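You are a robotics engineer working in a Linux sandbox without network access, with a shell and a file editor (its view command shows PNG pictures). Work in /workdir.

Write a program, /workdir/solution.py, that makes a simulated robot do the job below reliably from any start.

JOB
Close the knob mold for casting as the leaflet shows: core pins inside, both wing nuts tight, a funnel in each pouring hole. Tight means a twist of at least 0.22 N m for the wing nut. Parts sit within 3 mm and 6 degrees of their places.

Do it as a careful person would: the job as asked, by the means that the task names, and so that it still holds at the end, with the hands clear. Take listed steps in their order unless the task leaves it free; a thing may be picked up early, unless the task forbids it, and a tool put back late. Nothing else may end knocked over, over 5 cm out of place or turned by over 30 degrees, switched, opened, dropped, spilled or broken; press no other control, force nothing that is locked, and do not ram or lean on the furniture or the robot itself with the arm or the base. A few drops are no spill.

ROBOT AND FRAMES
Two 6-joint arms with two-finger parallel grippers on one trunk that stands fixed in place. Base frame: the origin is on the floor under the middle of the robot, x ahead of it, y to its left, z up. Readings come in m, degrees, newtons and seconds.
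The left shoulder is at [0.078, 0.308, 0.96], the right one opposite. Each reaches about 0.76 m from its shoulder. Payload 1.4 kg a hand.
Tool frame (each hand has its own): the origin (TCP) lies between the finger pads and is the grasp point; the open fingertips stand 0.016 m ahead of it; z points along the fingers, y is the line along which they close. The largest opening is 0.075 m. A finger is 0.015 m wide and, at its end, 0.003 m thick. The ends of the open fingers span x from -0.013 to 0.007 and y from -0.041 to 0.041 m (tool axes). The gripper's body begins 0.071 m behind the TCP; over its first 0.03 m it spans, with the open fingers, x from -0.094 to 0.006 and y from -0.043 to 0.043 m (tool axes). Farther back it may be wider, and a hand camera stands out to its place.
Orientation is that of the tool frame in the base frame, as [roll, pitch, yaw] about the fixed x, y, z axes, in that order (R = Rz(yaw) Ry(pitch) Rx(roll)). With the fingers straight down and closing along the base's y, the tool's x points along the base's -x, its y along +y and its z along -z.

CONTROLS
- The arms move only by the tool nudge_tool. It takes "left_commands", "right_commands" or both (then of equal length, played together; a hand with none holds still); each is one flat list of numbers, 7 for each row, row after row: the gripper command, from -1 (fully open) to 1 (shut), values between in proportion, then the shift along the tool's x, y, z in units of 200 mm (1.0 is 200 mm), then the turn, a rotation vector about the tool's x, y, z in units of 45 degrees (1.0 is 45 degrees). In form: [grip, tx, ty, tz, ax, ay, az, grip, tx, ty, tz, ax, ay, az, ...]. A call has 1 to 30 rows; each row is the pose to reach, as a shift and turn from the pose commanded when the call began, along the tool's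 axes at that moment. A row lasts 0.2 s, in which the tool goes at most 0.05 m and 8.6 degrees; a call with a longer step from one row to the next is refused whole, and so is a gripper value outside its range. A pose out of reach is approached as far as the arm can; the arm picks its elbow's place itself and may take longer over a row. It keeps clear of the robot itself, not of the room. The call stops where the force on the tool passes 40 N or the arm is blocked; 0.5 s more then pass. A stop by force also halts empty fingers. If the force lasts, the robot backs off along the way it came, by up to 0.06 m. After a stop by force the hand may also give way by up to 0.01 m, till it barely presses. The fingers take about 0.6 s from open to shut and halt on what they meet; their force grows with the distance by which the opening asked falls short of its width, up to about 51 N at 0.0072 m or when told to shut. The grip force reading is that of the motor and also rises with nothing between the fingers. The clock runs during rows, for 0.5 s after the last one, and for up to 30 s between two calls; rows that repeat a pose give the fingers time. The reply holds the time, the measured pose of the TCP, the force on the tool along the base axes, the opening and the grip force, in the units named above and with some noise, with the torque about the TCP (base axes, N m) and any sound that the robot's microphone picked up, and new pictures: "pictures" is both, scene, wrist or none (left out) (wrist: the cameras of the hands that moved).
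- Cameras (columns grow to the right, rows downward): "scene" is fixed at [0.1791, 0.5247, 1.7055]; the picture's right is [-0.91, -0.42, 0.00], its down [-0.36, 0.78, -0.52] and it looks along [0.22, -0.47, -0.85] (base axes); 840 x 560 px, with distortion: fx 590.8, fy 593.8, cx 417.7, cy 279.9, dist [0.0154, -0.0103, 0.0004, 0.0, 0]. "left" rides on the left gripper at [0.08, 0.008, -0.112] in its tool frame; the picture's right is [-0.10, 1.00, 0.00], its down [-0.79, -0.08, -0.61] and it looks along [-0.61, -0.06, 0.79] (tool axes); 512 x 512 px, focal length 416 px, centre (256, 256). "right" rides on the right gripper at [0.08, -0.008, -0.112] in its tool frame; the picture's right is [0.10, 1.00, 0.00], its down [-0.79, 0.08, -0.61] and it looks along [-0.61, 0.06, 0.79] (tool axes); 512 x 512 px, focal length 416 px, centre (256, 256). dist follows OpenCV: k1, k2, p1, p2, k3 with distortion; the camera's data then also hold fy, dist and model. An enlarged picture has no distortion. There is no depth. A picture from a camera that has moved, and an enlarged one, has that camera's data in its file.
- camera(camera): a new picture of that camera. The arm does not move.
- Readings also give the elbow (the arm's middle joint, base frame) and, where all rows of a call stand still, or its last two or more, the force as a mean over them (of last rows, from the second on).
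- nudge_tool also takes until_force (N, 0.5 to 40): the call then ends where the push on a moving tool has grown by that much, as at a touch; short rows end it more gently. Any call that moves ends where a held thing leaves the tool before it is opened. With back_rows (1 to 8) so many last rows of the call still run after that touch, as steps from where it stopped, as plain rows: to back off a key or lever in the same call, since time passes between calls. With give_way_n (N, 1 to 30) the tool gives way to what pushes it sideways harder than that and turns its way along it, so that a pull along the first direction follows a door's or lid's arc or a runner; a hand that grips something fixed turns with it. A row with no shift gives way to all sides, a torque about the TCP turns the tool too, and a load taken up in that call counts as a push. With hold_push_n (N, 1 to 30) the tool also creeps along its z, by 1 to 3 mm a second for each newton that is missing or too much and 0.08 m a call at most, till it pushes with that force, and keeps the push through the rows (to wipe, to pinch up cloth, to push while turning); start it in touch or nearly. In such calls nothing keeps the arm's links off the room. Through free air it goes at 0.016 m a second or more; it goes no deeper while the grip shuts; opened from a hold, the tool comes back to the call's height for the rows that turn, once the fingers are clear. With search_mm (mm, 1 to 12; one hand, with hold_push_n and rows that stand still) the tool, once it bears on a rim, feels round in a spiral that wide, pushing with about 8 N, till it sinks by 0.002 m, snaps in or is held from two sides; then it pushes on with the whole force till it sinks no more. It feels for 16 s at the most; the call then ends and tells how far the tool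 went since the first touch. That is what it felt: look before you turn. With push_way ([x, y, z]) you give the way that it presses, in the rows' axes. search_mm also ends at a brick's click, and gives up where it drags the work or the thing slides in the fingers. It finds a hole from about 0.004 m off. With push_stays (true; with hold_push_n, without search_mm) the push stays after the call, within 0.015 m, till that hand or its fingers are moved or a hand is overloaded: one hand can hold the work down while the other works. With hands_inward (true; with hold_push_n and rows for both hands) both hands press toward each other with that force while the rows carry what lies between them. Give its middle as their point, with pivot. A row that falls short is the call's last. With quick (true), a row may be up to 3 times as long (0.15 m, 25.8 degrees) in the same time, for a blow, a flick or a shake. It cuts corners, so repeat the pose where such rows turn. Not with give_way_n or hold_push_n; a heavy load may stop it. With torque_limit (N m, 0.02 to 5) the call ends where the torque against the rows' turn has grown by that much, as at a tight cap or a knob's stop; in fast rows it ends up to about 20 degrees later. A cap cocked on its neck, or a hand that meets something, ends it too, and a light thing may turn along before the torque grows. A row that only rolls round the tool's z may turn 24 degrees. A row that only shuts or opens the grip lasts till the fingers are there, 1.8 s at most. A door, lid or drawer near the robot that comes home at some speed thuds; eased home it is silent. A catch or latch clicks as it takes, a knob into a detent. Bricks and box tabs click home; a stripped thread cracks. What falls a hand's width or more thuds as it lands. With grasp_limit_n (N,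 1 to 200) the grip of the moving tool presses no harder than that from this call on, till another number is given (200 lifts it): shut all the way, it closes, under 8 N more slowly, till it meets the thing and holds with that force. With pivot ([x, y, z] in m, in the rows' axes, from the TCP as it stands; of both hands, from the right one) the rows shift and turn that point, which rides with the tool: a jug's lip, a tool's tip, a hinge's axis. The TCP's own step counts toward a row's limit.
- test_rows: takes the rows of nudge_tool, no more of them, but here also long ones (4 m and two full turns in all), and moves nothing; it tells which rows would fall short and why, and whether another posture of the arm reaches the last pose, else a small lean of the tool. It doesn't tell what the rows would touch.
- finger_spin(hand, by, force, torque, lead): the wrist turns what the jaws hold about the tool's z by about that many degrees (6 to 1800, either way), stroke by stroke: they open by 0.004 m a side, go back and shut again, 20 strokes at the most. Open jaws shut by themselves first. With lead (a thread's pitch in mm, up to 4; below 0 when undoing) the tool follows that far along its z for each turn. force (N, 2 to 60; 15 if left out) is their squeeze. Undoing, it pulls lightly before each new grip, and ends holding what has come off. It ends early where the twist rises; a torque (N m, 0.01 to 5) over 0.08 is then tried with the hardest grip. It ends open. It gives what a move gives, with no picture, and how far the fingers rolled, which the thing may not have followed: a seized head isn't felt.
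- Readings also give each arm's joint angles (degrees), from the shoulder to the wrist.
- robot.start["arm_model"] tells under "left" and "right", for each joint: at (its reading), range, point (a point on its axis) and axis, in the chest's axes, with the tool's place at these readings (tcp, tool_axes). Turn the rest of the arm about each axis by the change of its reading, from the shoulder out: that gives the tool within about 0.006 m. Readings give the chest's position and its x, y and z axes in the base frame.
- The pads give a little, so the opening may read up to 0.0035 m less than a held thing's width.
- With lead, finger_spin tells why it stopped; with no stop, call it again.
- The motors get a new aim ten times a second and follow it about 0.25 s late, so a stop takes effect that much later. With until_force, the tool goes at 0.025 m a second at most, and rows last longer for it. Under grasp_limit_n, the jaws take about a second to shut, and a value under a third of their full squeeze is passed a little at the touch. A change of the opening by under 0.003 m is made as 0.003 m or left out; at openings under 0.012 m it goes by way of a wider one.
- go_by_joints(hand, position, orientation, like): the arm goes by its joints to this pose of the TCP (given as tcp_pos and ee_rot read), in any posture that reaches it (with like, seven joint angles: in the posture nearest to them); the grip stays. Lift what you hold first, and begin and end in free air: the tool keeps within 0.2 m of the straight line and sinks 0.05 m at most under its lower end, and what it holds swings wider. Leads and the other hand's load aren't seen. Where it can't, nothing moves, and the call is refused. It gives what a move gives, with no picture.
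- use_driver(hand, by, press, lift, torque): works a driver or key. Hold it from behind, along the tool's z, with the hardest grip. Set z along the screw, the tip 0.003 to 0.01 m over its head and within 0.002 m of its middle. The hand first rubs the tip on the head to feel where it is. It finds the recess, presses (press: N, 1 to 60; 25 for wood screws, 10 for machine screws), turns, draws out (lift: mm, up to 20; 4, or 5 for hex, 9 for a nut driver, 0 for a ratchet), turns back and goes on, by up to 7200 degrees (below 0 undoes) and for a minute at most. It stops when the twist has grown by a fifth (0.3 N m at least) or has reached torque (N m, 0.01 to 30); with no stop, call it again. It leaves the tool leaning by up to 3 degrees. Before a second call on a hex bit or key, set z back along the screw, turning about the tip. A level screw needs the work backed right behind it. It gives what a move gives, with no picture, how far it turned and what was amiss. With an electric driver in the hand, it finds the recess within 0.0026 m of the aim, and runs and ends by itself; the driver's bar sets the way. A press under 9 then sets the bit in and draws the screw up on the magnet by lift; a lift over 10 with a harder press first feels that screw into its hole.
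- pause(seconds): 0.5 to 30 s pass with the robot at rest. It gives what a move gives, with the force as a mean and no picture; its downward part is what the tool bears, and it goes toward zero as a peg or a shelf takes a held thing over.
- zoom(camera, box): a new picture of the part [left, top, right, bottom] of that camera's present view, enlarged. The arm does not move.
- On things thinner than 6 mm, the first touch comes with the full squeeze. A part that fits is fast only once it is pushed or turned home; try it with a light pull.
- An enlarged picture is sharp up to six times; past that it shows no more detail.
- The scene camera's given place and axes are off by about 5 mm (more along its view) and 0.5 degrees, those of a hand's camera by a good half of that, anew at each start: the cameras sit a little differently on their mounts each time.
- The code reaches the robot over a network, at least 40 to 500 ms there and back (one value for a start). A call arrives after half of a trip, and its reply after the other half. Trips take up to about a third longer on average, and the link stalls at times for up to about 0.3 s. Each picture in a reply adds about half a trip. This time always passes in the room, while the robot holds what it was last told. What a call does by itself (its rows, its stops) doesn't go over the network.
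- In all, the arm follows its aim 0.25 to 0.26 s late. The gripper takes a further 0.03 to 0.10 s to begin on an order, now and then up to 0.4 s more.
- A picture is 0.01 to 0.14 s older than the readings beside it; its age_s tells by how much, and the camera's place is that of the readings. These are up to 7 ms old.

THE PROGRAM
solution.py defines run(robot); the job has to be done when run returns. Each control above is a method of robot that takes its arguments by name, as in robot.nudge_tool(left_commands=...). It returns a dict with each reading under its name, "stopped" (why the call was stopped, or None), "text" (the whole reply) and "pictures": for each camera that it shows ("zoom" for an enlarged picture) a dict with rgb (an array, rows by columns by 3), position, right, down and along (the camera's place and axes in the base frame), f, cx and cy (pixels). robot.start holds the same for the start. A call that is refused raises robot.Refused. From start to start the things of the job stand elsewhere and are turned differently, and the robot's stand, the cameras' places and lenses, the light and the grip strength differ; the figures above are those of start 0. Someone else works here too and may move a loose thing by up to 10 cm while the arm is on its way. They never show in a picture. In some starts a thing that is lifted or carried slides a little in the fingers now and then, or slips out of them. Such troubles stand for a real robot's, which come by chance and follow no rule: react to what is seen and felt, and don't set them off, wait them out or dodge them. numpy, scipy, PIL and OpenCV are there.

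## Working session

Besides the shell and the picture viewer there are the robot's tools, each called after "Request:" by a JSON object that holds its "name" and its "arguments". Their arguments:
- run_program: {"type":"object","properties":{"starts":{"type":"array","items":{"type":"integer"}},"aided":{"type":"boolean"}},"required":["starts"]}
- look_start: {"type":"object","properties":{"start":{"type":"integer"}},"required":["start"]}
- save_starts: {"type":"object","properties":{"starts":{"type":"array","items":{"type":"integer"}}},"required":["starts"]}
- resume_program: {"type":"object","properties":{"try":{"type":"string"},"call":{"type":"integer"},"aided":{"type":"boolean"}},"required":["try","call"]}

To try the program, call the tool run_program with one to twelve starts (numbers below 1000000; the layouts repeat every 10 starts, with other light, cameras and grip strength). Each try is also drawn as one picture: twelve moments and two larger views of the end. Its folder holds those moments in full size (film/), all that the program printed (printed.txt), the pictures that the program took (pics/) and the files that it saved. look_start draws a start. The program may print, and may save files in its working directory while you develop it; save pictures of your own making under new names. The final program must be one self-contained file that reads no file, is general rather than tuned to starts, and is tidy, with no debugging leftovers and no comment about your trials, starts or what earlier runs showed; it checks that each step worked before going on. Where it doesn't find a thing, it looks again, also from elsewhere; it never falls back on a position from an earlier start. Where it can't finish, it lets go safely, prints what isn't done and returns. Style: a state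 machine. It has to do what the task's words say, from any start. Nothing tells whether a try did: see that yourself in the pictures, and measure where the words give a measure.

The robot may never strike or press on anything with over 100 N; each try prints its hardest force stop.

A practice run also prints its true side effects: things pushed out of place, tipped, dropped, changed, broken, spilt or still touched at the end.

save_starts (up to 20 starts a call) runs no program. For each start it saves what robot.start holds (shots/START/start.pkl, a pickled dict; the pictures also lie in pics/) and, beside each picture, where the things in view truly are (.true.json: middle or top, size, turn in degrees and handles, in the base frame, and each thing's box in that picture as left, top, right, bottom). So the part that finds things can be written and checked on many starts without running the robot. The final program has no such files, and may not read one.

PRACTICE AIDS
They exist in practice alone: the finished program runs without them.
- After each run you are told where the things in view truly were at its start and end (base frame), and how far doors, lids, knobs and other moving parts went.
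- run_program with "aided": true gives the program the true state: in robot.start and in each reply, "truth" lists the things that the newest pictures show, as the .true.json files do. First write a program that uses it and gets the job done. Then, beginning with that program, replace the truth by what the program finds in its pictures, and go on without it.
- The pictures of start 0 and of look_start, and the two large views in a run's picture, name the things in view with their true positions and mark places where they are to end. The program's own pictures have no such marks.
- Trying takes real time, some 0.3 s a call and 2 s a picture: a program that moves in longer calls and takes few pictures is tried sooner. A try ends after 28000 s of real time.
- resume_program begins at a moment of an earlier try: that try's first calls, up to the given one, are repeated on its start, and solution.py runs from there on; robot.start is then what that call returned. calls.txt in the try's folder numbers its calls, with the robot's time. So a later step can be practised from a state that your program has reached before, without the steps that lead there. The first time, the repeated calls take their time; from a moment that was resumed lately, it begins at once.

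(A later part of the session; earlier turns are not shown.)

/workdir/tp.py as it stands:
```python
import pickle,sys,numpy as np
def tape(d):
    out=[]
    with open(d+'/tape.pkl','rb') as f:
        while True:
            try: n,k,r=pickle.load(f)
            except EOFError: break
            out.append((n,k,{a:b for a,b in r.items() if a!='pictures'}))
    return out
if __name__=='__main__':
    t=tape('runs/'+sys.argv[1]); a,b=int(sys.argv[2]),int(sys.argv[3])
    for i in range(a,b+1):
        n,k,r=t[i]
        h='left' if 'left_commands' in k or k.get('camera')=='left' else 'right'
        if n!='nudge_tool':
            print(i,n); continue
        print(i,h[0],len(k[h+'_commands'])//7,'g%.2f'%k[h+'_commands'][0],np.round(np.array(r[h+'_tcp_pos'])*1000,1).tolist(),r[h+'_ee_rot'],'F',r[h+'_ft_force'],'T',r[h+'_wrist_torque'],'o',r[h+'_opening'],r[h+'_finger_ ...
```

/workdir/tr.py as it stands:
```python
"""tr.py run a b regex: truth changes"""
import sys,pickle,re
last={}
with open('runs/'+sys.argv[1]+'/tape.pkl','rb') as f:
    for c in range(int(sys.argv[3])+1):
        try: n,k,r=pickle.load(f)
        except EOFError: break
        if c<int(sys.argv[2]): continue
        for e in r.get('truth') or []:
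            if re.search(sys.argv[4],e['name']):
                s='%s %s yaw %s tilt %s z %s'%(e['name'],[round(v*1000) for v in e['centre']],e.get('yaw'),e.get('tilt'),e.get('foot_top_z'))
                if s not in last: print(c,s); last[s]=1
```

Request:
{"name": "run_program", "arguments": {"starts": [100,101,102,103,104,105,106,107,108,109], "aided": true}}

```text
start 100: the program ran to its end; ended at 1636 s after 1036 calls; force stops 0; side effects: none; picture: runs/050_start100/film.png
truly, at the start (base frame, m): pink mold half middle [0.387, -0.032, 0.765], turned -30.0 degrees; teal mold half middle [0.666, 0.273, 0.765], turned 137.0 degrees; clamp plate middle [0.635, -0.155, 0.766], turned -90.0 degrees; core pin middle [0.377, 0.13, 0.766], turned -135.0 degrees; small funnel middle [0.414, -0.204, 0.773], turned 139.0 degrees; core pin middle [0.623, 0.017, 0.766], turned -171.0 degrees; small funnel middle [0.368, -0.277, 0.762], turned 20.0 degrees; wing nut middle [0.401, 0.058, 0.759], turned 171.0 degrees; wing nut middle [0.572, 0.176, 0.759], turned 177.0 degrees; clamp base middle [0.525, 0.035, 0.795], turned -90.0 degrees; mold project board middle [0.535, 0.035, 0.755], turned -90.0 degrees
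truly, at the end (base frame, m): pink mold half middle [0.525, 0.048, 0.78], turned -90.0 degrees; teal mold half middle [0.525, 0.049, 0.804], turned 90.0 degrees; clamp plate middle [0.525, 0.05, 0.823], turned -91.0 degrees; core pin middle [0.525, 0.024, 0.789], turned -102.0 degrees; small funnel middle [0.525, 0.026, 0.833], turned 140.0 degrees; small funnel middle [0.525, 0.073, 0.833], turned 49.0 degrees; wing nut middle [0.526, 0.131, 0.839], turned -7.0 degrees; wing nut middle [0.524, -0.033, 0.84], turned -1.0 degrees
The mold is closed: core pins inside, both wing nuts tight, a funnel in each pouring hole.

start 101: the program ran to its end; ended at 963 s after 348 calls; force stops 0; side effects: none; picture: runs/050_start101/film.png
truly, at the start (base frame, m): pink mold half middle [0.404, 0.001, 0.765], turned 25.0 degrees; teal mold half middle [0.665, 0.045, 0.765], turned -144.0 degrees; clamp plate middle [0.635, -0.155, 0.766], turned -90.0 degrees; core pin middle [0.643, 0.129, 0.766], turned 164.0 degrees; small funnel middle [0.363, -0.295, 0.762], turned 123.0 degrees; core pin middle [0.56, 0.239, 0.766], turned -106.0 degrees; small funnel middle [0.538, -0.286, 0.773], turned -127.0 degrees; wing nut middle [0.402, -0.235, 0.759], turned -90.0 degrees; wing nut middle [0.384, 0.092, 0.759], turned -4.0 degrees; clamp base middle [0.525, 0.035, 0.795], turned -90.0 degrees; mold project board middle [0.535, 0.035, 0.755], turned -90.0 degrees
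truly, at the end (base frame, m): pink mold half middle [0.526, 0.035, 0.78], turned -90.0 degrees; teal mold half middle [0.708, -0.008, 0.763], turned -160.0 degrees; clamp plate middle [0.635, -0.155, 0.766], turned -90.0 degrees; core pin middle [0.526, 0.011, 0.789], turned 111.0 degrees; small funnel middle [0.363, -0.295, 0.762], turned 123.0 degrees; core pin middle [0.525, 0.059, 0.789], turned -60.0 degrees; small funnel middle [0.538, -0.286, 0.773], turned -127.0 degrees; wing nut middle [0.402, -0.233, 0.759], turned -90.0 degrees; wing nut middle [0.386, 0.092, 0.759], turned -4.0 degrees
Not done: 1 x teal mold half not in place, 1 x clamp plate not in place, 2 x wing nut not in place, 2 x funnel not in place, wing nuts not tight. Last trouble: there is no way to take the teal mold half.

start 102: the program ran to its end; ended at 1993 s after 954 calls; force stops 0; side effects: none; picture: runs/050_start102/film.png
truly, at the start (base frame, m): pink mold half middle [0.411, 0.344, 0.765], turned 24.0 degrees; teal mold half middle [0.641, 0.076, 0.765], turned -86.0 degrees; clamp plate middle [0.635, -0.105, 0.766], turned -90.0 degrees; core pin middle [0.507, 0.29, 0.766], turned -55.0 degrees; small funnel middle [0.363, 0.1, 0.762], turned 158.0 degrees; core pin middle [0.383, -0.014, 0.766], turned -57.0 degrees; small funnel middle [0.568, -0.176, 0.773], turned -63.0 degrees; wing nut middle [0.389, -0.072, 0.759], turned -121.0 degrees; wing nut middle [0.38, -0.139, 0.759], turned -114.0 degrees; clamp base middle [0.525, 0.085, 0.795], turned -90.0 degrees; mold project board middle [0.535, 0.085, 0.755], turned -90.0 degrees
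truly, at the end (base frame, m): pink mold half middle [0.524, 0.087, 0.78], turned -90.0 degrees; teal mold half middle [0.524, 0.087, 0.804], turned -90.0 degrees; clamp plate middle [0.524, 0.088, 0.823], turned -90.0 degrees; core pin middle [0.524, 0.111, 0.789], turned 2.0 degrees; small funnel middle [0.523, 0.111, 0.833], turned 22.0 degrees; core pin middle [0.524, 0.063, 0.789], turned -170.0 degrees; small funnel middle [0.524, 0.064, 0.833], turned -16.0 degrees; wing nut middle [0.524, 0.005, 0.84], turned -165.0 degrees; wing nut middle [0.524, 0.169, 0.839], turned 106.0 degrees
The mold is closed: core pins inside, both wing nuts tight, a funnel in each pouring hole.

start 103: the program ran to its end; ended at 1360 s after 657 calls; force stops 0; side effects: none; picture: runs/050_start103/film.png
truly, at the start (base frame, m): pink mold half middle [0.308, 0.387, 0.765], turned -128.0 degrees; teal mold half middle [0.496, 0.318, 0.765], turned 50.0 degrees; clamp plate middle [0.535, -0.105, 0.766], turned -90.0 degrees; core pin middle [0.315, 0.077, 0.766], turned -64.0 degrees; small funnel middle [0.472, -0.176, 0.773], turned 168.0 degrees; core pin middle [0.309, 0.018, 0.766], turned 14.0 degrees; small funnel middle [0.332, -0.265, 0.752], turned -27.0 degrees; wing nut middle [0.323, 0.154, 0.759], turned -154.0 degrees; wing nut middle [0.61, 0.069, 0.751], turned -59.0 degrees; clamp base middle [0.425, 0.085, 0.795], turned -90.0 degrees; mold project board middle [0.435, 0.085, 0.755], turned -90.0 degrees
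truly, at the end (base frame, m): pink mold half middle [0.424, 0.086, 0.78], turned 89.0 degrees; teal mold half middle [0.425, 0.086, 0.804], turned -90.0 degrees; clamp plate middle [0.424, 0.086, 0.823], turned -91.0 degrees; core pin middle [0.425, 0.11, 0.789], turned -20.0 degrees; small funnel middle [0.424, 0.062, 0.833], turned -164.0 degrees; core pin middle [0.424, 0.062, 0.789], turned 74.0 degrees; small funnel middle [0.425, 0.11, 0.833], turned 165.0 degrees; wing nut middle [0.425, 0.167, 0.839], turned -64.0 degrees; wing nut middle [0.424, 0.003, 0.839], turned 142.0 degrees; green t-shirt middle [0.615, -0.424, 0.775], its own corners (two of the hem, then the upper outer ends) [[0.572, -0.424, 0.745], [0.615, -0.44, 0.745], [0.664, -0.504, 0.745], [0.604, -0.318, 0.747]], the middle of its top edge [0.666, -0.399, 0.745], 20% lying open; shirt basket middle [0.62, -0.42, 0.765], turned -90.0 degrees
The mold is closed: core pins inside, both wing nuts tight, a funnel in each pouring hole.

start 104: the program ran to its end; ended at 1584 s after 923 calls; force stops 0; side effects: none; picture: runs/050_start104/film.png
truly, at the start (base frame, m): pink mold half middle [0.508, 0.24, 0.765], turned 98.0 degrees; teal mold half middle [0.631, 0.214, 0.765], turned -88.0 degrees; clamp plate middle [0.585, -0.155, 0.766], turned -90.0 degrees; core pin middle [0.557, 0.33, 0.766], turned 19.0 degrees; small funnel middle [0.38, -0.288, 0.773], turned -21.0 degrees; core pin middle [0.419, 0.311, 0.766], turned -153.0 degrees; small funnel middle [0.394, -0.028, 0.773], turned -61.0 degrees; wing nut middle [0.344, 0.047, 0.759], turned 87.0 degrees; wing nut middle [0.57, 0.003, 0.759], turned -41.0 degrees; clamp base middle [0.475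, 0.035, 0.795], turned -90.0 degrees; mold project board middle [0.485, 0.035, 0.755], turned -90.0 degrees
truly, at the end (base frame, m): pink mold half middle [0.475, 0.036, 0.78], turned 89.0 degrees; teal mold half middle [0.475, 0.036, 0.804], turned -91.0 degrees; clamp plate middle [0.475, 0.037, 0.823], turned -92.0 degrees; core pin middle [0.475, 0.06, 0.789], turned 168.0 degrees; small funnel middle [0.474, 0.013, 0.833], turned -168.0 degrees; core pin middle [0.474, 0.012, 0.789], turned -139.0 degrees; small funnel middle [0.476, 0.061, 0.833], turned -32.0 degrees; wing nut middle [0.476, 0.118, 0.839], turned -23.0 degrees; wing nut middle [0.473, -0.046, 0.839], turned 103.0 degrees
The mold is closed: core pins inside, both wing nuts tight, a funnel in each pouring hole.

start 105: the program ran to its end; ended at 1980 s after 1031 calls; force stops 0; side effects: none; picture: runs/050_start105/film.png
truly, at the start (base frame, m): pink mold half middle [0.388, 0.114, 0.765], turned -1.0 degrees; teal mold half middle [0.455, 0.315, 0.765], turned -128.0 degrees; clamp plate middle [0.635, -0.155, 0.766], turned -90.0 degrees; core pin middle [0.396, -0.068, 0.766], turned 49.0 degrees; small funnel middle [0.394, -0.245, 0.773], turned -17.0 degrees; core pin middle [0.406, -0.031, 0.766], turned -24.0 degrees; small funnel middle [0.439, 0.032, 0.773], turned -125.0 degrees; wing nut middle [0.648, -0.023, 0.759], turned 28.0 degrees; wing nut middle [0.365, 0.028, 0.751], turned -24.0 degrees; clamp base middle [0.525, 0.035, 0.795], turned -90.0 degrees; mold project board middle [0.535, 0.035, 0.755], turned -90.0 degrees
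truly, at the end (base frame, m): pink mold half middle [0.525, 0.037, 0.78], turned -93.0 degrees; teal mold half middle [0.525, 0.037, 0.804], turned 88.0 degrees; clamp plate middle [0.525, 0.038, 0.823], turned -93.0 degrees; core pin middle [0.526, 0.06, 0.789], turned 54.0 degrees; small funnel middle [0.524, 0.014, 0.833], turned 11.0 degrees; core pin middle [0.524, 0.013, 0.789], turned -81.0 degrees; small funnel middle [0.527, 0.061, 0.833], turned -158.0 degrees; wing nut middle [0.529, 0.119, 0.839], turned 109.0 degrees; wing nut middle [0.521, -0.045, 0.839], turned -3.0 degrees
The mold is closed: core pins inside, both wing nuts tight, a funnel in each pouring hole.

start 106: the program ran to its end; ended at 1626 s after 639 calls; force stops 0; side effects: km nut1 on the floor; picture: runs/050_start106/film.png
truly, at the start (base frame, m): pink mold half middle [0.458, 0.388, 0.765], turned 126.0 degrees; teal mold half middle [0.573, 0.245, 0.765], turned 73.0 degrees; clamp plate middle [0.535, -0.005, 0.766], turned -90.0 degrees; core pin middle [0.53, 0.483, 0.766], turned 121.0 degrees; small funnel middle [0.444, -0.063, 0.773], turned 97.0 degrees; core pin middle [0.454, 0.501, 0.766], turned 146.0 degrees; small funnel middle [0.41, -0.135, 0.773], turned -103.0 degrees; wing nut middle [0.329, 0.154, 0.759], turned -79.0 degrees; wing nut middle [0.267, 0.209, 0.75], turned 25.0 degrees; clamp base middle [0.425, 0.185, 0.795], turned -90.0 degrees; mold project board middle [0.435, 0.185, 0.755], turned -90.0 degrees; green t-shirt middle [0.615, -0.324, 0.775], its own corners (two of the hem, then the upper outer ends) [[0.572, -0.324, 0.745], [0.615, -0.34, 0.745], [0.664, -0.404, 0.745], [0.604, -0.218, 0.747]], the middle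 of its top edge [0.665, -0.299, 0.745], 20% lying open; shirt basket middle [0.62, -0.32, 0.765], turned -90.0 degrees
truly, at the end (base frame, m): pink mold half middle [0.426, 0.185, 0.78], turned 90.0 degrees; teal mold half middle [0.426, 0.184, 0.804], turned 90.0 degrees; clamp plate middle [0.426, 0.185, 0.823], turned -90.0 degrees; small funnel middle [0.444, -0.063, 0.773], turned 97.0 degrees; small funnel middle [0.41, -0.135, 0.773], turned -103.0 degrees; wing nut middle [0.425, 0.267, 0.842], turned -68.0 degrees; clamp base middle [0.425, 0.185, 0.795], turned -90.0 degrees; green t-shirt middle [0.615, -0.324, 0.775], its own corners (two of the hem, then the upper outer ends) [[0.572, -0.324, 0.745], [0.615, -0.34, 0.745], [0.664, -0.404, 0.745], [0.604, -0.218, 0.747]], the middle of its top edge [0.665, -0.299, 0.745], 20% lying open; mold project board middle [0.435, 0.185, 0.755], turned -90.0 degrees; shirt basket middle [0.62, -0.32, 0.765], turned -90.0 degrees
Not done: 1 x wing nut not in place, 2 x funnel not in place, wing nuts not tight. Last trouble: a wing nut is not to be found.

start 107: the program ran to its end; ended at 1841 s after 969 calls; force stops 0; side effects: none; picture: runs/050_start107/film.png
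truly, at the start (base frame, m): pink mold half middle [0.245, 0.315, 0.765], turned 51.0 degrees; teal mold half middle [0.507, 0.372, 0.765], turned -13.0 degrees; clamp plate middle [0.485, -0.105, 0.766], turned -90.0 degrees; core pin middle [0.417, 0.311, 0.766], turned -25.0 degrees; small funnel middle [0.387, -0.221, 0.773], turned -106.0 degrees; core pin middle [0.242, 0.13, 0.766], turned -57.0 degrees; small funnel middle [0.216, 0.028, 0.762], turned 160.0 degrees; wing nut middle [0.304, -0.131, 0.759], turned -162.0 degrees; wing nut middle [0.271, 0.084, 0.759], turned -11.0 degrees; clamp base middle [0.375, 0.085, 0.795], turned -90.0 degrees; mold project board middle [0.385, 0.085, 0.755], turned -90.0 degrees; mold leaflet middle [0.691, -0.016, 0.873], turned -82.0 degrees; green t-shirt middle [0.565, -0.424, 0.775], its own corners (two of the hem, then the upper outer ends) [[0.522, -0.424, 0.745], [0.565, -0.44, 0.745], [0.614, -0.504, 0.745], [0.554, -0.318, 0.747]], the middle of its top edge [0.615, -0.399, 0.745], 20% lying open
truly, at the end (base frame, m): pink mold half middle [0.373, 0.088, 0.78], turned -91.0 degrees; teal mold half middle [0.373, 0.088, 0.804], turned -91.0 degrees; clamp plate middle [0.373, 0.089, 0.823], turned -91.0 degrees; core pin middle [0.373, 0.064, 0.789], turned 33.0 degrees; small funnel middle [0.374, 0.113, 0.833], turned -89.0 degrees; core pin middle [0.374, 0.111, 0.789], turned -102.0 degrees; small funnel middle [0.373, 0.065, 0.833], turned 103.0 degrees; wing nut middle [0.375, 0.17, 0.839], turned -10.0 degrees; wing nut middle [0.373, 0.006, 0.839], turned 105.0 degrees; green t-shirt middle [0.565, -0.424, 0.775], its own corners (two of the hem, then the upper outer ends) [[0.522, -0.424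, 0.745], [0.565, -0.44, 0.745], [0.614, -0.504, 0.745], [0.554, -0.318, 0.747]], the middle of its top edge [0.615, -0.399, 0.745], 20% lying open; purple t-shirt middle [0.575, 0.594, 0.775], its own corners (two of the hem, then the upper outer ends) [[0.618, 0.594, 0.745], [0.575, 0.61, 0.745], [0.526, 0.674, 0.745], [0.586, 0.488, 0.747]], the middle of its top edge [0.525, 0.569, 0.745], 20% lying open; shirt basket middle [0.57, -0.42, 0.765], turned -90.0 degrees; shirt basket middle [0.57, 0.59, 0.765], turned -90.0 degrees; clamp base middle [0.374, 0.088, 0.795], turned -91.0 degrees; mold project board middle [0.385, 0.085, 0.755], turned -90.0 degrees
The mold is closed: core pins inside, both wing nuts tight, a funnel in each pouring hole.

start 108: the program ran to its end; ended at 1709 s after 750 calls; force stops 0; side effects: none; picture: runs/050_start108/film.png
truly, at the start (base frame, m): pink mold half middle [0.284, 0.476, 0.765], turned -120.0 degrees; teal mold half middle [0.425, 0.409, 0.765], turned 177.0 degrees; clamp plate middle [0.485, -0.005, 0.766], turned -90.0 degrees; core pin middle [0.574, 0.346, 0.746], turned 89.0 degrees; small funnel middle [0.552, 0.012, 0.762], turned 79.0 degrees; core pin middle [0.467, 0.223, 0.766], turned -44.0 degrees; small funnel middle [0.553, -0.075, 0.762], turned -5.0 degrees; wing nut middle [0.336, 0.001, 0.759], turned 61.0 degrees; wing nut middle [0.419, -0.05, 0.759], turned -9.0 degrees; clamp base middle [0.375, 0.185, 0.795], turned -90.0 degrees; mold project board middle [0.385, 0.185, 0.755], turned -90.0 degrees; mold leaflet middle [0.693, 0.238, 0.873], turned -91.0 degrees
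truly, at the end (base frame, m): pink mold half middle [0.375, 0.184, 0.78], turned 90.0 degrees; teal mold half middle [0.375, 0.184, 0.804], turned -90.0 degrees; clamp plate middle [0.375, 0.184, 0.823], turned -91.0 degrees; core pin middle [0.375, 0.16, 0.789], turned 81.0 degrees; small funnel middle [0.376, 0.16, 0.833], turned 34.0 degrees; core pin middle [0.375, 0.208, 0.789], turned -38.0 degrees; small funnel middle [0.376, 0.208, 0.833], turned -65.0 degrees; wing nut middle [0.374, 0.102, 0.839], turned -8.0 degrees; wing nut middle [0.375, 0.266, 0.839], turned 131.0 degrees; green t-shirt middle [0.565, -0.324, 0.775], its own corners (two of the hem, then the upper outer ends) [[0.522, -0.324, 0.745], [0.565, -0.34, 0.745], [0.614, -0.404, 0.745], [0.554, -0.218, 0.747]], the middle of its top edge [0.615, -0.299, 0.745], 20% lying open; clamp base middle [0.375, 0.184, 0.795], turned -90.0 degrees; shirt basket middle [0.57, -0.32, 0.765], turned -90.0 degrees; mold project board middle [0.385, 0.185, 0.755], turned -90.0 degrees
The mold is closed: core pins inside, both wing nuts tight, a funnel in each pouring hole.

start 109: the program ran to its end; ended at 2013 s after 1113 calls; force stops 0; side effects: none; picture: runs/050_start109/film.png
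truly, at the start (base frame, m): pink mold half middle [0.416, 0.362, 0.765], turned -178.0 degrees; teal mold half middle [0.568, 0.155, 0.765], turned 90.0 degrees; clamp plate middle [0.535, -0.155, 0.766], turned -90.0 degrees; core pin middle [0.504, -0.031, 0.766], turned 89.0 degrees; small funnel middle [0.385, -0.13, 0.773], turned -165.0 degrees; core pin middle [0.507, 0.148, 0.766], turned -50.0 degrees; small funnel middle [0.249, -0.256, 0.752], turned 93.0 degrees; wing nut middle [0.437, -0.122, 0.759], turned -98.0 degrees; wing nut middle [0.341, 0.008, 0.759], turned 31.0 degrees; clamp base middle [0.425, 0.035, 0.795], turned -90.0 degrees; mold project board middle [0.435, 0.035, 0.755], turned -90.0 degrees; purple t-shirt middle [0.625, 0.544, 0.775], its own corners (two of the hem, then the upper outer ends) [[0.668, 0.544, 0.745], [0.625, 0.56, 0.745], [0.576, 0.624, 0.745], [0.635, 0.438, 0.747]], the middle of its top edge [0.574, 0.52, 0.745], 20% lying open; shirt basket middle [0.62, 0.54, 0.765], turned -90.0 degrees
truly, at the end (base frame, m): pink mold half middle [0.42, 0.041, 0.78], turned 74.0 degrees; teal mold half middle [0.42, 0.041, 0.804], turned -106.0 degrees; clamp plate middle [0.421, 0.041, 0.827], turned -106.0 degrees; small funnel middle [0.364, -0.14, 0.763], turned 177.0 degrees; core pin middle [0.414, 0.018, 0.789], turned 131.0 degrees; small funnel middle [0.249, -0.256, 0.752], turned 93.0 degrees; wing nut middle [0.443, 0.12, 0.838], turned -119.0 degrees; wing nut middle [0.41, -0.027, 0.85], turned -120.0 degrees; green t-shirt middle [0.616, -0.474, 0.775], its own corners (two of the hem, then the upper outer ends) [[0.572, -0.474, 0.745], [0.615, -0.49, 0.745], [0.664, -0.554, 0.745], [0.605, -0.368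, 0.747]], the middle of its top edge [0.666, -0.449, 0.745], 20% lying open; purple t-shirt middle [0.625, 0.544, 0.775], its own corners (two of the hem, then the upper outer ends) [[0.668, 0.544, 0.745], [0.625, 0.56, 0.745], [0.576, 0.624, 0.745], [0.635, 0.438, 0.747]], the middle of its top edge [0.574, 0.52, 0.745], 20% lying open; shirt basket middle [0.62, 0.54, 0.765], turned -90.0 degrees; shirt basket middle [0.62, -0.47, 0.765], turned -90.0 degrees
Not done: 2 x funnel not in place, wing nuts not tight. Last trouble: a wing nut is not to be seen on its stud.
```

```bash
cd /workdir; grep -c BUG runs/050_start10*/log.txt | tr '\n' ' '; echo; grep -vE "sight|colour|>> CHOOSE|hover|mold 0" runs/050_start101/log.txt | sed -n '/PLACED core pin/,$p' | cut -c1-200 | tail -n +8 | head -70
```

```text
runs/050_start100/log.txt:0 runs/050_start101/log.txt:0 runs/050_start102/log.txt:0 runs/050_start103/log.txt:0 runs/050_start104/log.txt:0 runs/050_start105/log.txt:0 runs/050_start106/log.txt:0 runs/050_start107/log.txt:0 runs/050_start108/log.txt:0 runs/050_start109/log.txt:0 
[202 522s] >> INSERT
[213 540s] down [0.3 -0.8 2.6 -0.3 -0. 0.3] [1.8, -0.8, 0.1]
[214 542s] seat [0.7 -1.4 -0.6 -0.3 -0.2 0. ] [2.4, -0.4, 3.5]
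[219 546s] PLACED core pin 1 0.932 94 [-0.1 0.4 -0.1 0.1 0.9 -0. ]
[219 546s] >> PUSH
[220 565s] push teal mold half left [674.0, 55.0, 763.0] [32.5 -43.1 0. 0. 0. 0. ] 40
[221 565s] spot teal mold half 0.99 231 [0.5 0.9 1.3 0. 0.2 -0.1]
[226 574s] >> SEARCH
[228 578s] block teal mold half 0.988 0.927
[228 578s] found [('late', 647, -146, 764, 0), (' nut', 389, 98, 760, 92), ('nnel', 552, -278, 774, 0), (' nut', 414, -228, 759, 91), ('nnel', 376, -289, 764, 0), ('half', 693, 27, 765, 1)]
[228 578s] >> PUSH
[229 592s] push teal mold half left [693.0, 27.0, 765.0] [7. -15.5 0. 0. 0. 0. ] 40
[230 592s] spot teal mold half 0.981 252 [-2.6 -2.2 -0.5 0.3 0.5 -0.2]
[236 601s] >> SEARCH
[238 604s] block teal mold half 0.996 0.894
[238 604s] found [('late', 647, -146, 764, 0), (' nut', 389, 98, 760, 92), ('nnel', 552, -278, 774, 0), (' nut', 414, -228, 759, 91), ('nnel', 376, -289, 764, 0), ('half', 695, 24, 765, 0)]
[238 604s] >> PUSH
[239 618s] push teal mold half left [695.0, 24.0, 765.0] [6.6 -15.6 0. 0. 0. 0. ] 40
[240 618s] spot teal mold half 0.972 224 [-2.8 -2.4 -0.3 0.3 0.4 -0.1]
[245 625s] >> SEARCH
[247 628s] block teal mold half 0.994 0.894
[247 628s] found [('late', 647, -146, 764, 0), (' nut', 389, 98, 760, 92), ('nnel', 552, -278, 774, 0), (' nut', 414, -228, 759, 91), ('nnel', 376, -289, 764, 0), ('half', 696, 22, 766, 1)]
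[247 628s] >> PUSH
[249 649s] push teal mold half right [696.0, 22.0, 766.0] [15.7 6.4 0. 0. 0. 0. ] 40
[250 649s] spot teal mold half 0.922 316 [1.1 1.6 1.3 0.2 0.2 0.2]
[255 657s] >> SEARCH
[258 668s] block teal mold half 0.987 0.952
[258 668s] found [('late', 647, -146, 764, 0), (' nut', 389, 98, 760, 92), ('nnel', 552, -278, 774, 0), (' nut', 414, -228, 759, 91), ('nnel', 376, -289, 764, 0), ('half', 697, 21, 764, 1)]
[258 668s] >> PUSH
[260 688s] push teal mold half right [697.0, 21.0, 764.0] [15.7 6.4 0. 0. 0. 0. ] 40
[261 688s] spot teal mold half 0.918 317 [2.3 4.4 1.8 0.3 0.3 0.5]
[267 698s] >> SEARCH
[270 709s] block teal mold half 0.991 0.964
[270 709s] found [('late', 647, -146, 764, 0), (' nut', 389, 98, 760, 92), ('nnel', 552, -278, 774, 0), (' nut', 414, -228, 759, 91), ('nnel', 376, -289, 764, 0), ('half', 700, 22, 764, 1)]
[270 709s] >> PUSH
[272 730s] push teal mold half right [700.0, 22.0, 764.0] [15.7 6.6 0. 0. 0. 0. ] 40
[273 730s] spot teal mold half 0.936 318 [2.4 4.1 2. 0.3 0.2 0.5]
[279 739s] >> SEARCH
[282 751s] block teal mold half 0.994 0.958
[282 751s] found [('late', 647, -146, 764, 0), (' nut', 389, 98, 760, 92), ('nnel', 552, -278, 774, 0), (' nut', 414, -228, 759, 91), ('nnel', 376, -289, 764, 0), ('half', 702, 23, 764, 1)]
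[282 751s] >> PUSH
[283 764s] push teal mold half left [702.0, 23.0, 764.0] [6.7 -15.6 0. 0. 0. 0. ] 40
[284 764s] spot teal mold half 0.99 242 [-1.2 0.2 0.8 0.3 0.2 -0. ]
[290 773s] >> SEARCH
[292 776s] block teal mold half 0.986 0.894
[292 776s] found [('late', 647, -146, 764, 0), (' nut', 389, 98, 760, 92), ('nnel', 552, -278, 774, 0), (' nut', 414, -228, 759, 91), ('nnel', 376, -289, 764, 0), ('half', 703, 25, 765, 0)]
[292 776s] >> PUSH
[293 792s] push teal mold half left [703.0, 25.0, 765.0] [21.2 -49.7 0. 0. 0. 0. ] 48
[294 792s] spot teal mold half 0.966 250 [-2.3 -1.3 -0.3 0.3 0.2 0. ]
[300 802s] >> SEARCH
[302 805s] block teal mold half 0.982 0.906
[302 805s] found [('late', 647, -146, 764, 0), (' nut', 389, 98, 760, 92), ('nnel', 552, -278, 774, 0), (' nut', 414, -228, 759, 91), ('nnel', 376, -289, 764, 0), ('half', 719, 3, 764, 8)]
[302 805s] >> PUSH
[302 805s] SETBACK PUSH there is no way to take the teal mold half
[302 805s] >> RECOVER
[302 805s] >> SEARCH
[304 811s] block teal mold half 0.911 1
[304 811s] found [('late', 647, -146, 764, 0), (' nut', 389, 98, 760, 92), ('nnel', 552, -278, 774, 0), (' nut', 414, -228, 759, 91), ('nnel', 376, -289, 764, 0), ('half', 718, 2, 764, 8)]
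[304 811s] >> PUSH
[304 811s] SETBACK PUSH there is no way to take the teal mold half
[304 811s] >> RECOVER
[304 811s] >> SEARCH
[306 818s] block teal mold half 0.974 1
[306 818s] found [('late', 647, -146, 764, 0), (' nut', 389, 98, 760, 92), ('nnel', 552, -278, 774, 0), (' nut', 414, -228, 759, 91), ('nnel', 376, -289, 764, 0), ('half', 717, -1, 762, 8)]
[306 818s] >> PUSH
[306 818s] SETBACK PUSH there is no way to take the teal mold half
[306 818s] >> RECOVER
[306 818s] >> SEARCH
[308 825s] block teal mold half 0.974 1
[308 825s] found [('late', 647, -146, 764, 0), (' nut', 389, 98, 760, 92), ('nnel', 552, -278, 774, 0), (' nut', 414, -228, 759, 91), ('nnel', 376, -289, 764, 0), ('half', 718, 1, 763, 8)]
```

```bash
cd /workdir && python3 tr.py 050_start101 0 348 'teal' | cut -c1-200; python3 tr.py 050_start106 0 640 'nut' | cut -c1-200 | head -60
```

```text
0 teal mold half [665, 45, 765] yaw -144.0 tilt 0 z [0.751, 0.779]
224 teal mold half [683, 17, 765] yaw -156.0 tilt 0 z [0.751, 0.779]
225 teal mold half [683, 16, 765] yaw -156.0 tilt 0 z [0.751, 0.779]
234 teal mold half [685, 14, 765] yaw -158.0 tilt 0 z [0.751, 0.779]
243 teal mold half [686, 12, 765] yaw -159.0 tilt 0 z [0.751, 0.779]
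253 teal mold half [689, 13, 765] yaw -158.0 tilt 0 z [0.751, 0.779]
265 teal mold half [692, 14, 765] yaw -158.0 tilt 0 z [0.751, 0.779]
277 teal mold half [693, 15, 765] yaw -158.0 tilt 0 z [0.751, 0.779]
298 teal mold half [708, -8, 763] yaw -160.0 tilt 9 z [0.74, 0.786]
0 wing nut [329, 154, 759] yaw -79.0 tilt 90 z [0.751, 0.768]
0 wing nut [267, 209, 750] yaw 25.0 tilt 81 z [0.732, 0.768]
75 wing nut [329, 152, 759] yaw -79.0 tilt 90 z [0.745, 0.774]
202 wing nut [329, 152, 759] yaw -80.0 tilt 90 z [0.745, 0.774]
203 wing nut [329, 152, 809] yaw -80.0 tilt 90 z [0.795, 0.824]
205 wing nut [416, 436, 795] yaw 180.0 tilt 31 z [0.781, 0.81]
206 wing nut [415, 437, 773] yaw 179.0 tilt 31 z [0.758, 0.787]
207 wing nut [415, 438, 765] yaw 179.0 tilt 31 z [0.751, 0.78]
208 wing nut [416, 438, 766] yaw 179.0 tilt 31 z [0.751, 0.78]
209 wing nut [416, 431, 762] yaw 180.0 tilt 0 z [0.751, 0.774]
217 wing nut [416, 432, 763] yaw 180.0 tilt 1 z [0.751, 0.774]
218 wing nut [418, 433, 812] yaw -180.0 tilt 1 z [0.8, 0.824]
220 wing nut [425, 268, 898] yaw -90.0 tilt 1 z [0.887, 0.91]
221 wing nut [424, 267, 887] yaw -90.0 tilt 0 z [0.876, 0.899]
224 wing nut [424, 267, 887] yaw -90.0 tilt 0 z [0.875, 0.899]
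225 wing nut [420, 266, 851] yaw -90.0 tilt 1 z [0.839, 0.863]
228 wing nut [425, 267, 854] yaw -90.0 tilt 1 z [0.842, 0.866]
231 wing nut [425, 267, 854] yaw -90.0 tilt 0 z [0.842, 0.866]
234 wing nut [425, 267, 847] yaw -90.0 tilt 0 z [0.835, 0.858]
236 wing nut [425, 267, 847] yaw -91.0 tilt 0 z [0.835, 0.858]
246 wing nut [425, 267, 846] yaw 112.0 tilt 0 z [0.835, 0.858]
246 wing nut [267, 209, 750] yaw 26.0 tilt 81 z [0.732, 0.768]
249 wing nut [425, 267, 846] yaw -68.0 tilt 0 z [0.834, 0.857]
252 wing nut [425, 267, 845] yaw 112.0 tilt 0 z [0.834, 0.857]
255 wing nut [425, 267, 844] yaw -68.0 tilt 0 z [0.833, 0.856]
258 wing nut [425, 267, 844] yaw 112.0 tilt 0 z [0.832, 0.855]
261 wing nut [425, 267, 843] yaw -68.0 tilt 0 z [0.832, 0.855]
268 wing nut [425, 267, 843] yaw 113.0 tilt 0 z [0.831, 0.854]
275 wing nut [425, 267, 842] yaw -66.0 tilt 0 z [0.83, 0.853]
279 wing nut [425, 267, 842] yaw -68.0 tilt 0 z [0.83, 0.853]
284 wing nut [260, 214, 749] yaw -4.0 tilt 88 z [0.733, 0.764]
285 wing nut [260, 214, 749] yaw -4.0 tilt 87 z [0.733, 0.764]
298 wing nut [271, 152, 750] yaw 63.0 tilt 79 z [0.731, 0.768]
309 wing nut [269, 148, 750] yaw 52.0 tilt 77 z [0.731, 0.77]
310 wing nut [269, 148, 750] yaw 50.0 tilt 80 z [0.732, 0.768]
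345 wing nut [233, 218, 748] yaw -59.0 tilt 90 z [0.733, 0.763]
357 wing nut [226, 227, 748] yaw -147.0 tilt 90 z [0.739, 0.758]
358 wing nut [355, 376, 26] yaw -111.0 tilt 156 z [0.006, 0.046]
359 wing nut [328, 294, 8] yaw 142.0 tilt 90 z [-0.006, 0.023]
```

```bash
cd /workdir && grep -vE "sight|colour|>> CHOOSE|hover|mold 0" runs/050_start106/log.txt | awk -F'[][ ]' '$2>=276 && $2<=366' | cut -c1-220; python3 tp.py 050_start106 352 360 | cut -c1-200
```

```text
[278 564s] nut 0.799 [82.0, 0.3, 78.3] 78.1 24.1
[278 564s] plan wing nut left 9.79 False w 0.045 lean put 45 part tilt 30
[278 564s] >> TAKE
[280 577s] spot wing nut 0.792 252 [0.5 -3.4 -8.6 -3. 5.3 -0.6]
[280 577s] settle 0.792 0.695 [-1.1 2.7 8. 0.5 -5.2 1.9]
[280 577s] approach [-0.4 -0.5 -0.1 -2.2 -0.9 1.4] lean 3.91
[283 582s] straddle True [-0. -0. 1.5 0.2 0.1 -0. ] [-0.9, 0.6, 5.6]
[284 584s] closed 0.0118 51.8 [6.7 0.5 1. 0.7 -1.6 0.1]
[285 585s] SETBACK TAKE the fingers missed the wing nut
[285 585s] >> RECOVER
[286 586s] >> PUSH
[286 586s] SETBACK PUSH there is no way to take the wing nut
[286 586s] >> RECOVER
[287 597s] >> SEARCH
[290 601s] try wing nut 0.797 1 89.5
[290 601s] settle 0.797 0.736 [0.8 -0.5 4.4 -0. -1.3 -0.9]
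[290 601s] examine [270.0, 219.0, 740.0] True wing nut
[290 601s] found [('nnel', 417, -138, 777, 1), ('nnel', 451, -66, 777, 1), (' nut', 267, 214, 750, 90)]
[290 601s] plan wing nut left 22.8 False w 0.0452 lean put 20 part tilt 117
[290 601s] >> TAKE
[293 623s] spot wing nut 0.791 244 [3. 1.2 -6.9 -2. -1.5 -0.5]
[293 623s] settle 0.791 0.667 [-1.9 -2.8 8.8 0.4 -5.6 -0.5]
[293 623s] approach [0.9 -1.5 2. -4.5 -30.9 -0.8] lean 37.3
[293 623s] >> PUSH
[294 648s] push wing nut left [268.0, 212.0, 752.0] [0. -84. 0. 0. 0. 0.] 8
[295 648s] spot wing nut 0.883 248 [2.4 3.8 -11.5 -1.2 9.1 3.1]
[295 648s] settle 0.883 0.649 [-2.8 -2.7 10.3 0.7 -7.6 0.2]
[300 657s] >> SEARCH
[303 660s] try wing nut 0.826 1 79.5
[303 660s] settle 0.826 0.821 [0.1 0.1 1.5 0.4 -0.2 0. ]
[303 660s] examine [277.0, 152.0, 740.0] True wing nut
[303 660s] found [('nnel', 417, -138, 777, 1), ('nnel', 451, -66, 777, 1), (' nut', 277, 152, 751, 80)]
[303 660s] plan wing nut left 9.27 False w 0.045 lean put 45 part tilt 30
[303 660s] >> TAKE
[305 678s] spot wing nut 0.705 259 [0. -1.7 -0.2 -0.1 -1.9 0.1]
[305 678s] settle 0.705 0.701 [0. 0. 0. 0. -0. -0.]
[305 678s] approach [-0.1 -1.7 0.1 -0.9 -1.4 -0.1] lean 2.94
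[308 683s] straddle True [0.4 -0.5 3. -0. -0. -0.1] [-0.3, 1.3, 6.3]
[309 684s] closed 0.0252 53.5 [1.5 0.7 3. 0.5 -0.4 -0.1]
[310 685s] SETBACK TAKE the fingers missed the wing nut
[310 685s] >> RECOVER
[311 686s] plan wing nut right 9.27 False w 0.045 lean put 45 part tilt 30
[311 686s] >> TAKE
[315 707s] spot wing nut 0.8 252 [0. -1.5 -2. -0.2 2.3 -11.6]
[315 707s] settle 0.8 0.735 [-0.6 0.5 2.3 0.7 -0.4 -0.4]
[315 707s] approach [-2. -3. -0.1 1.2 1.5 -11.8] lean 4.87
[315 707s] >> PUSH
[315 707s] SETBACK PUSH there is no way to take the wing nut
[315 707s] >> RECOVER
[316 724s] >> SEARCH
[321 737s] try wing nut 0.861 1 79.8
[321 737s] settle 0.861 0.716 [0.6 0.9 11.9 2.9 -3. 0.2]
[321 737s] examine [268.0, 154.0, 740.0] True wing nut
[321 737s] found [('nnel', 417, -138, 777, 1), ('nnel', 451, -66, 777, 1), (' nut', 275, 147, 750, 80)]
[321 737s] >> PUSH
[321 737s] SETBACK PUSH there is no way to take the wing nut
[321 737s] >> RECOVER
[321 737s] >> SEARCH
[324 750s] try wing nut 0.846 1 80.1
[324 750s] settle 0.846 0.742 [0.6 0.9 11.9 2.5 -3. 0.4]
[324 750s] examine [269.0, 153.0, 740.0] True wing nut
[324 750s] found [('nnel', 417, -138, 777, 1), ('nnel', 451, -66, 777, 1), (' nut', 275, 148, 750, 80)]
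[324 750s] >> PUSH
[324 750s] SETBACK PUSH there is no way to take the wing nut
[324 750s] >> RECOVER
[324 750s] >> SEARCH
[327 764s] try wing nut 0.851 1 79.7
[327 764s] settle 0.851 0.759 [0.4 0.6 11.4 2.6 -2.5 1. ]
[327 764s] examine [271.0, 155.0, 740.0] True wing nut
[327 764s] found [('nnel', 417, -138, 777, 1), ('nnel', 451, -66, 777, 1), (' nut', 275, 148, 750, 80)]
[327 764s] >> PUSH
[327 764s] SETBACK PUSH there is no way to take the wing nut
[327 764s] >> RECOVER
[327 764s] >> SEARCH
[329 783s] unrest [-0.6 -0.6 -0.5 -0.2 0.2 0.1]
[332 785s] try wing nut 0.863 1 80.3
[332 785s] settle 0.863 0.755 [0.5 0.9 11.4 2.3 -3. 0.3]
[332 785s] examine [269.0, 156.0, 740.0] True wing nut
[332 785s] found [('nnel', 417, -138, 777, 1), ('nnel', 451, -66, 777, 1), (' nut', 275, 148, 750, 80)]
[332 785s] >> PUSH
[332 785s] SETBACK PUSH there is no way to take the wing nut
[332 785s] >> RECOVER
[332 785s] >> SEARCH
[335 798s] try wing nut 0.763 1 83
[335 798s] settle 0.763 0.712 [0.4 0.5 5.5 2.5 0. -0.1]
[335 798s] try wing nut 0.715 0.996 79.8
[335 798s] settle 0.715 0.765 [0.2 0.2 3. 0.7 -0.7 0. ]
[335 798s] examine [268.0, 154.0, 740.0] True wing nut
[335 798s] found [('nnel', 417, -138, 777, 1), ('nnel', 451, -66, 777, 1), (' nut', 275, 147, 751, 85)]
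[335 798s] >> PUSH
[335 798s] SETBACK PUSH there is no way to take the wing nut
[335 798s] >> RECOVER
[335 798s] >> SEARCH
[338 821s] try wing nut 0.873 1 79.7
[338 821s] settle 0.873 0.773 [0.5 0.7 11.4 2.6 -2.6 0.7]
[338 821s] examine [272.0, 156.0, 740.0] True wing nut
[338 821s] found [('nnel', 417, -138, 777, 1), ('nnel', 451, -66, 777, 1), (' nut', 276, 148, 751, 80)]
[338 821s] plan wing nut left 8.99 False w 0.045 lean put 40 part tilt 30
[338 821s] >> TAKE
[341 839s] spot wing nut 0.786 205 [-1.6 -0.9 0.1 -0.6 -0.5 0.3]
[341 839s] settle 0.786 0.826 [0.2 -0.1 -0.5 -1.6 -0.6 -0.7]
[341 839s] approach [-1.5 -1. 0.1 -1.7 -1.7 -0.1] lean 7.3
[344 844s] straddle True [-1.1 0.5 4. 0.2 0.2 0.2] [-2.6, 1.1, 5.3]
[345 845s] closed 0 41.3 [1.7 1.8 3.9 0.9 0. -0.7]
[346 846s] SETBACK TAKE the fingers missed the wing nut
[346 846s] >> RECOVER
[347 848s] >> PUSH
[347 848s] SETBACK PUSH there is no way to take the wing nut
[347 848s] >> RECOVER
[348 858s] >> SEARCH
[351 864s] try wing nut 0.845 1.01 90.9
[351 864s] settle 0.845 0.769 [0.9 -1.2 3.8 -1.8 0.5 -0.6]
[351 864s] examine [248.0, 218.0, 740.0] True wing nut
[351 864s] found [('nnel', 417, -138, 777, 1), ('nnel', 451, -66, 777, 1), (' nut', 240, 218, 749, 89)]
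[351 864s] plan wing nut left 17.6 False w 0.045 lean put 12 part tilt 117
[351 864s] >> TAKE
[354 884s] spot wing nut 0.875 255 [0.9 0.9 -10.2 1.6 1.3 1.1]
[354 884s] settle 0.875 0.641 [-2.4 -1.5 11.6 -5.4 -4.7 -1.7]
[354 884s] approach [-1.6 -0.5 1.2 0.5 -0.9 -0.6] lean 14.5
[356 887s] straddle False [0. 0.2 0.3 -0.1 -0.1 0.1] [-0.4, -0.5, 2.4]
[357 888s] closed 0.0088 53.7 [-10.4 -1.8 4. -1. 2.5 0.6]
[358 890s] <nudge_tool> {} heard: thud
[358 890s] SETBACK TAKE the fingers missed the wing nut
[358 890s] >> RECOVER
[359 891s] plan wing nut left 18.6 False w 0.045 lean put 3 part tilt 117
[359 891s] >> TAKE
[361 901s] spot wing nut 0.197 206 [-18.5 1.2 0.1 6. 2.7 3.7]
[361 901s] SETBACK TAKE the wing nut is not where it was
[361 901s] >> RECOVER
[362 908s] >> SEARCH
[365 911s] try wing nut 0.704 0.596 6.74
[365 911s] examine [427.0, 263.0, 840.0] True None
[366 911s] try wing nut 0.773 0.207 99
[366 911s] examine [426.0, 213.0, 827.0] True None
352 l 30 g-0.57 [228.2, 221.5, 826.0] [177.9, -13.2, 173.2] F [0.0, -0.8, 1.6] T [0.04, 0.0, -0.05] o 0.0588 0.1  
353 l 11 g-0.57 [233.7, 218.9, 812.2] [178.3, -17.7, -145.8] F [0.4, 0.0, 0.7] T [0.03, 0.02, -0.04] o 0.0588 0.1  
354 zoom
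355 l 1 g-0.57 [233.2, 218.0, 794.7] [178.6, -16.3, -146.4] F [-0.4, 1.1, 1.6] T [-0.02, 0.02, -0.04] o 0.0588 0.1  
356 l 3 g-0.57 [233.1, 218.3, 765.1] [178.8, -16.4, -146.3] F [-0.4, -0.5, 2.4] T [0.05, 0.03, -0.01] o 0.0588 0.0  
357 l 1 g1.00 [222.9, 216.3, 769.1] [178.0, -19.0, -145.5] F [-2.0, 0.3, 3.0] T [0.04, -0.03, 0.03] o 0.0088 53.7  
358 l 1 g-0.57 [228.9, 217.0, 765.5] [178.7, -17.4, -145.9] F [-1.0, 0.2, 1.0] T [-0.02, 0.06, 0.01] o 0.0592 0.0  
359 l 2 g-0.57 [229.8, 216.9, 810.4] [178.9, -17.3, -145.8] F [-0.1, 0.3, -1.6] T [-0.01, -0.03, 0.0] o 0.0592 0.1  
360 l 5 g-0.57 [238.9, 219.0, 816.6] [177.5, -31.0, -145.8] F [-1.3, 0.4, 0.6] T [0.06, 0.0, 0.02] o 0.0592 0.1  
```

```bash
cd /workdir && python3 tr.py 050_start109 330 1113 'nut|base|plate' | awk '{print}' | cut -c1-120 | head -90
```

```text
330 clamp plate [426, 36, 823] yaw -90.0 tilt 0 z [0.818, 0.828]
330 wing nut [428, -99, 758] yaw -163.0 tilt 117 z [0.745, 0.771]
330 wing nut [430, -47, 854] yaw 30.0 tilt 2 z [0.842, 0.867]
330 clamp base [425, 35, 795] yaw -90.0 tilt 0 z [0.751, 0.839]
333 wing nut [429, -45, 854] yaw 30.0 tilt 2 z [0.841, 0.866]
336 wing nut [430, -46, 851] yaw 30.0 tilt 2 z [0.838, 0.863]
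339 wing nut [430, -46, 853] yaw 30.0 tilt 2 z [0.841, 0.866]
342 wing nut [428, -45, 851] yaw 30.0 tilt 2 z [0.839, 0.863]
345 wing nut [429, -47, 854] yaw 30.0 tilt 2 z [0.841, 0.866]
348 wing nut [429, -46, 851] yaw 30.0 tilt 2 z [0.838, 0.863]
351 wing nut [428, -44, 853] yaw 30.0 tilt 2 z [0.841, 0.866]
354 wing nut [428, -45, 851] yaw 30.0 tilt 2 z [0.838, 0.863]
357 wing nut [428, -46, 869] yaw 30.0 tilt 2 z [0.857, 0.881]
358 wing nut [428, -46, 892] yaw 30.0 tilt 2 z [0.88, 0.904]
359 wing nut [427, -46, 880] yaw 30.0 tilt 2 z [0.868, 0.893]
363 wing nut [430, -45, 853] yaw 30.0 tilt 2 z [0.84, 0.865]
366 wing nut [427, -45, 851] yaw 30.0 tilt 2 z [0.838, 0.863]
369 wing nut [430, -47, 857] yaw 30.0 tilt 3 z [0.844, 0.869]
372 wing nut [428, -48, 851] yaw 30.0 tilt 2 z [0.838, 0.863]
375 wing nut [429, -48, 854] yaw 30.0 tilt 3 z [0.842, 0.867]
378 wing nut [430, -48, 851] yaw 30.0 tilt 2 z [0.839, 0.863]
381 wing nut [428, -46, 852] yaw 30.0 tilt 2 z [0.84, 0.865]
384 wing nut [427, -46, 851] yaw 30.0 tilt 2 z [0.838, 0.863]
387 wing nut [428, -48, 856] yaw 30.0 tilt 2 z [0.843, 0.868]
388 wing nut [428, -48, 855] yaw 30.0 tilt 2 z [0.843, 0.868]
389 wing nut [428, -47, 855] yaw 30.0 tilt 2 z [0.842, 0.867]
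390 wing nut [428, -49, 851] yaw 30.0 tilt 2 z [0.838, 0.863]
393 wing nut [429, -50, 873] yaw 30.0 tilt 2 z [0.86, 0.885]
394 wing nut [427, -48, 897] yaw 30.0 tilt 2 z [0.884, 0.909]
395 wing nut [426, -44, 871] yaw 30.0 tilt 2 z [0.858, 0.883]
399 wing nut [430, -46, 855] yaw 30.0 tilt 2 z [0.843, 0.868]
402 wing nut [429, -47, 854] yaw 30.0 tilt 2 z [0.842, 0.867]
405 wing nut [430, -45, 851] yaw 30.0 tilt 2 z [0.838, 0.863]
408 wing nut [429, -46, 853] yaw 30.0 tilt 3 z [0.841, 0.866]
414 wing nut [428, -43, 851] yaw 30.0 tilt 2 z [0.838, 0.863]
417 wing nut [430, -48, 851] yaw 30.0 tilt 3 z [0.838, 0.863]
420 wing nut [430, -46, 855] yaw 30.0 tilt 3 z [0.842, 0.867]
423 wing nut [431, -46, 851] yaw 30.0 tilt 2 z [0.838, 0.863]
426 wing nut [431, -46, 868] yaw 30.0 tilt 2 z [0.856, 0.88]
427 wing nut [428, -44, 890] yaw 30.0 tilt 2 z [0.877, 0.902]
428 wing nut [429, -46, 883] yaw 30.0 tilt 2 z [0.871, 0.896]
432 wing nut [430, -47, 854] yaw 30.0 tilt 3 z [0.841, 0.866]
435 wing nut [429, -46, 854] yaw 30.0 tilt 3 z [0.841, 0.866]
438 wing nut [425, -47, 847] yaw 30.0 tilt 0 z [0.835, 0.858]
450 wing nut [425, -47, 847] yaw 31.0 tilt 0 z [0.835, 0.858]
455 clamp plate [427, 38, 823] yaw -90.0 tilt 0 z [0.818, 0.828]
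455 wing nut [416, -82, 759] yaw 166.0 tilt 90 z [0.745, 0.774]
455 wing nut [426, -43, 847] yaw 31.0 tilt 0 z [0.835, 0.858]
455 clamp base [426, 39, 795] yaw -90.0 tilt 0 z [0.751, 0.839]
476 wing nut [423, -89, 759] yaw 132.0 tilt 88 z [0.745, 0.774]
477 wing nut [421, -89, 809] yaw 132.0 tilt 88 z [0.794, 0.824]
478 wing nut [298, -20, 877] yaw -29.0 tilt 84 z [0.862, 0.892]
479 wing nut [297, -20, 776] yaw -28.0 tilt 84 z [0.761, 0.791]
480 wing nut [297, -21, 760] yaw -28.0 tilt 84 z [0.745, 0.775]
482 wing nut [298, -21, 761] yaw -28.0 tilt 84 z [0.746, 0.776]
483 wing nut [297, -26, 758] yaw -33.0 tilt 117 z [0.745, 0.771]
492 wing nut [300, -26, 758] yaw -31.0 tilt 116 z [0.745, 0.771]
493 wing nut [300, -25, 809] yaw -31.0 tilt 116 z [0.796, 0.821]
495 wing nut [323, -29, 792] yaw 30.0 tilt 32 z [0.777, 0.807]
496 wing nut [323, -29, 771] yaw 30.0 tilt 31 z [0.756, 0.785]
497 wing nut [324, -27, 765] yaw 30.0 tilt 31 z [0.75, 0.78]
499 wing nut [320, -20, 762] yaw 34.0 tilt 0 z [0.751, 0.774]
510 wing nut [322, -22, 763] yaw 34.0 tilt 0 z [0.751, 0.775]
511 wing nut [322, -23, 814] yaw 34.0 tilt 0 z [0.803, 0.826]
513 wing nut [426, 115, 893] yaw -179.0 tilt 2 z [0.881, 0.905]
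514 wing nut [427, 118, 884] yaw -179.0 tilt 2 z [0.872, 0.897]
518 wing nut [429, 126, 851] yaw -179.0 tilt 2 z [0.839, 0.863]
521 wing nut [429, 122, 852] yaw -179.0 tilt 2 z [0.84, 0.865]
524 wing nut [429, 120, 853] yaw -179.0 tilt 2 z [0.84, 0.865]
527 wing nut [430, 120, 851] yaw -179.0 tilt 2 z [0.839, 0.863]
530 wing nut [430, 120, 854] yaw -179.0 tilt 2 z [0.842, 0.866]
533 wing nut [431, 120, 851] yaw -179.0 tilt 2 z [0.838, 0.863]
536 wing nut [431, 118, 854] yaw -179.0 tilt 2 z [0.841, 0.866]
538 wing nut [430, 118, 854] yaw -179.0 tilt 2 z [0.841, 0.866]
539 wing nut [430, 120, 851] yaw -179.0 tilt 2 z [0.838, 0.863]
542 wing nut [430, 121, 854] yaw -179.0 tilt 2 z [0.841, 0.866]
544 wing nut [430, 120, 853] yaw -179.0 tilt 2 z [0.841, 0.866]
545 wing nut [431, 122, 851] yaw -179.0 tilt 2 z [0.838, 0.863]
548 wing nut [433, 122, 868] yaw -179.0 tilt 1 z [0.856, 0.88]
549 wing nut [429, 120, 892] yaw -179.0 tilt 2 z [0.88, 0.904]
550 wing nut [429, 120, 883] yaw -179.0 tilt 2 z [0.87, 0.895]
554 wing nut [431, 121, 853] yaw -179.0 tilt 2 z [0.84, 0.865]
560 wing nut [429, 119, 851] yaw -179.0 tilt 2 z [0.838, 0.863]
569 wing nut [430, 121, 852] yaw -179.0 tilt 2 z [0.84, 0.864]
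572 wing nut [431, 121, 851] yaw -179.0 tilt 1 z [0.839, 0.863]
575 wing nut [429, 121, 853] yaw -179.0 tilt 1 z [0.841, 0.865]
578 wing nut [429, 119, 851] yaw -179.0 tilt 1 z [0.839, 0.863]
581 wing nut [429, 118, 869] yaw -180.0 tilt 1 z [0.857, 0.881]
582 wing nut [429, 118, 894] yaw -180.0 tilt 1 z [0.882, 0.906]
583 wing nut [428, 120, 882] yaw -180.0 tilt 1 z [0.87, 0.893]
```

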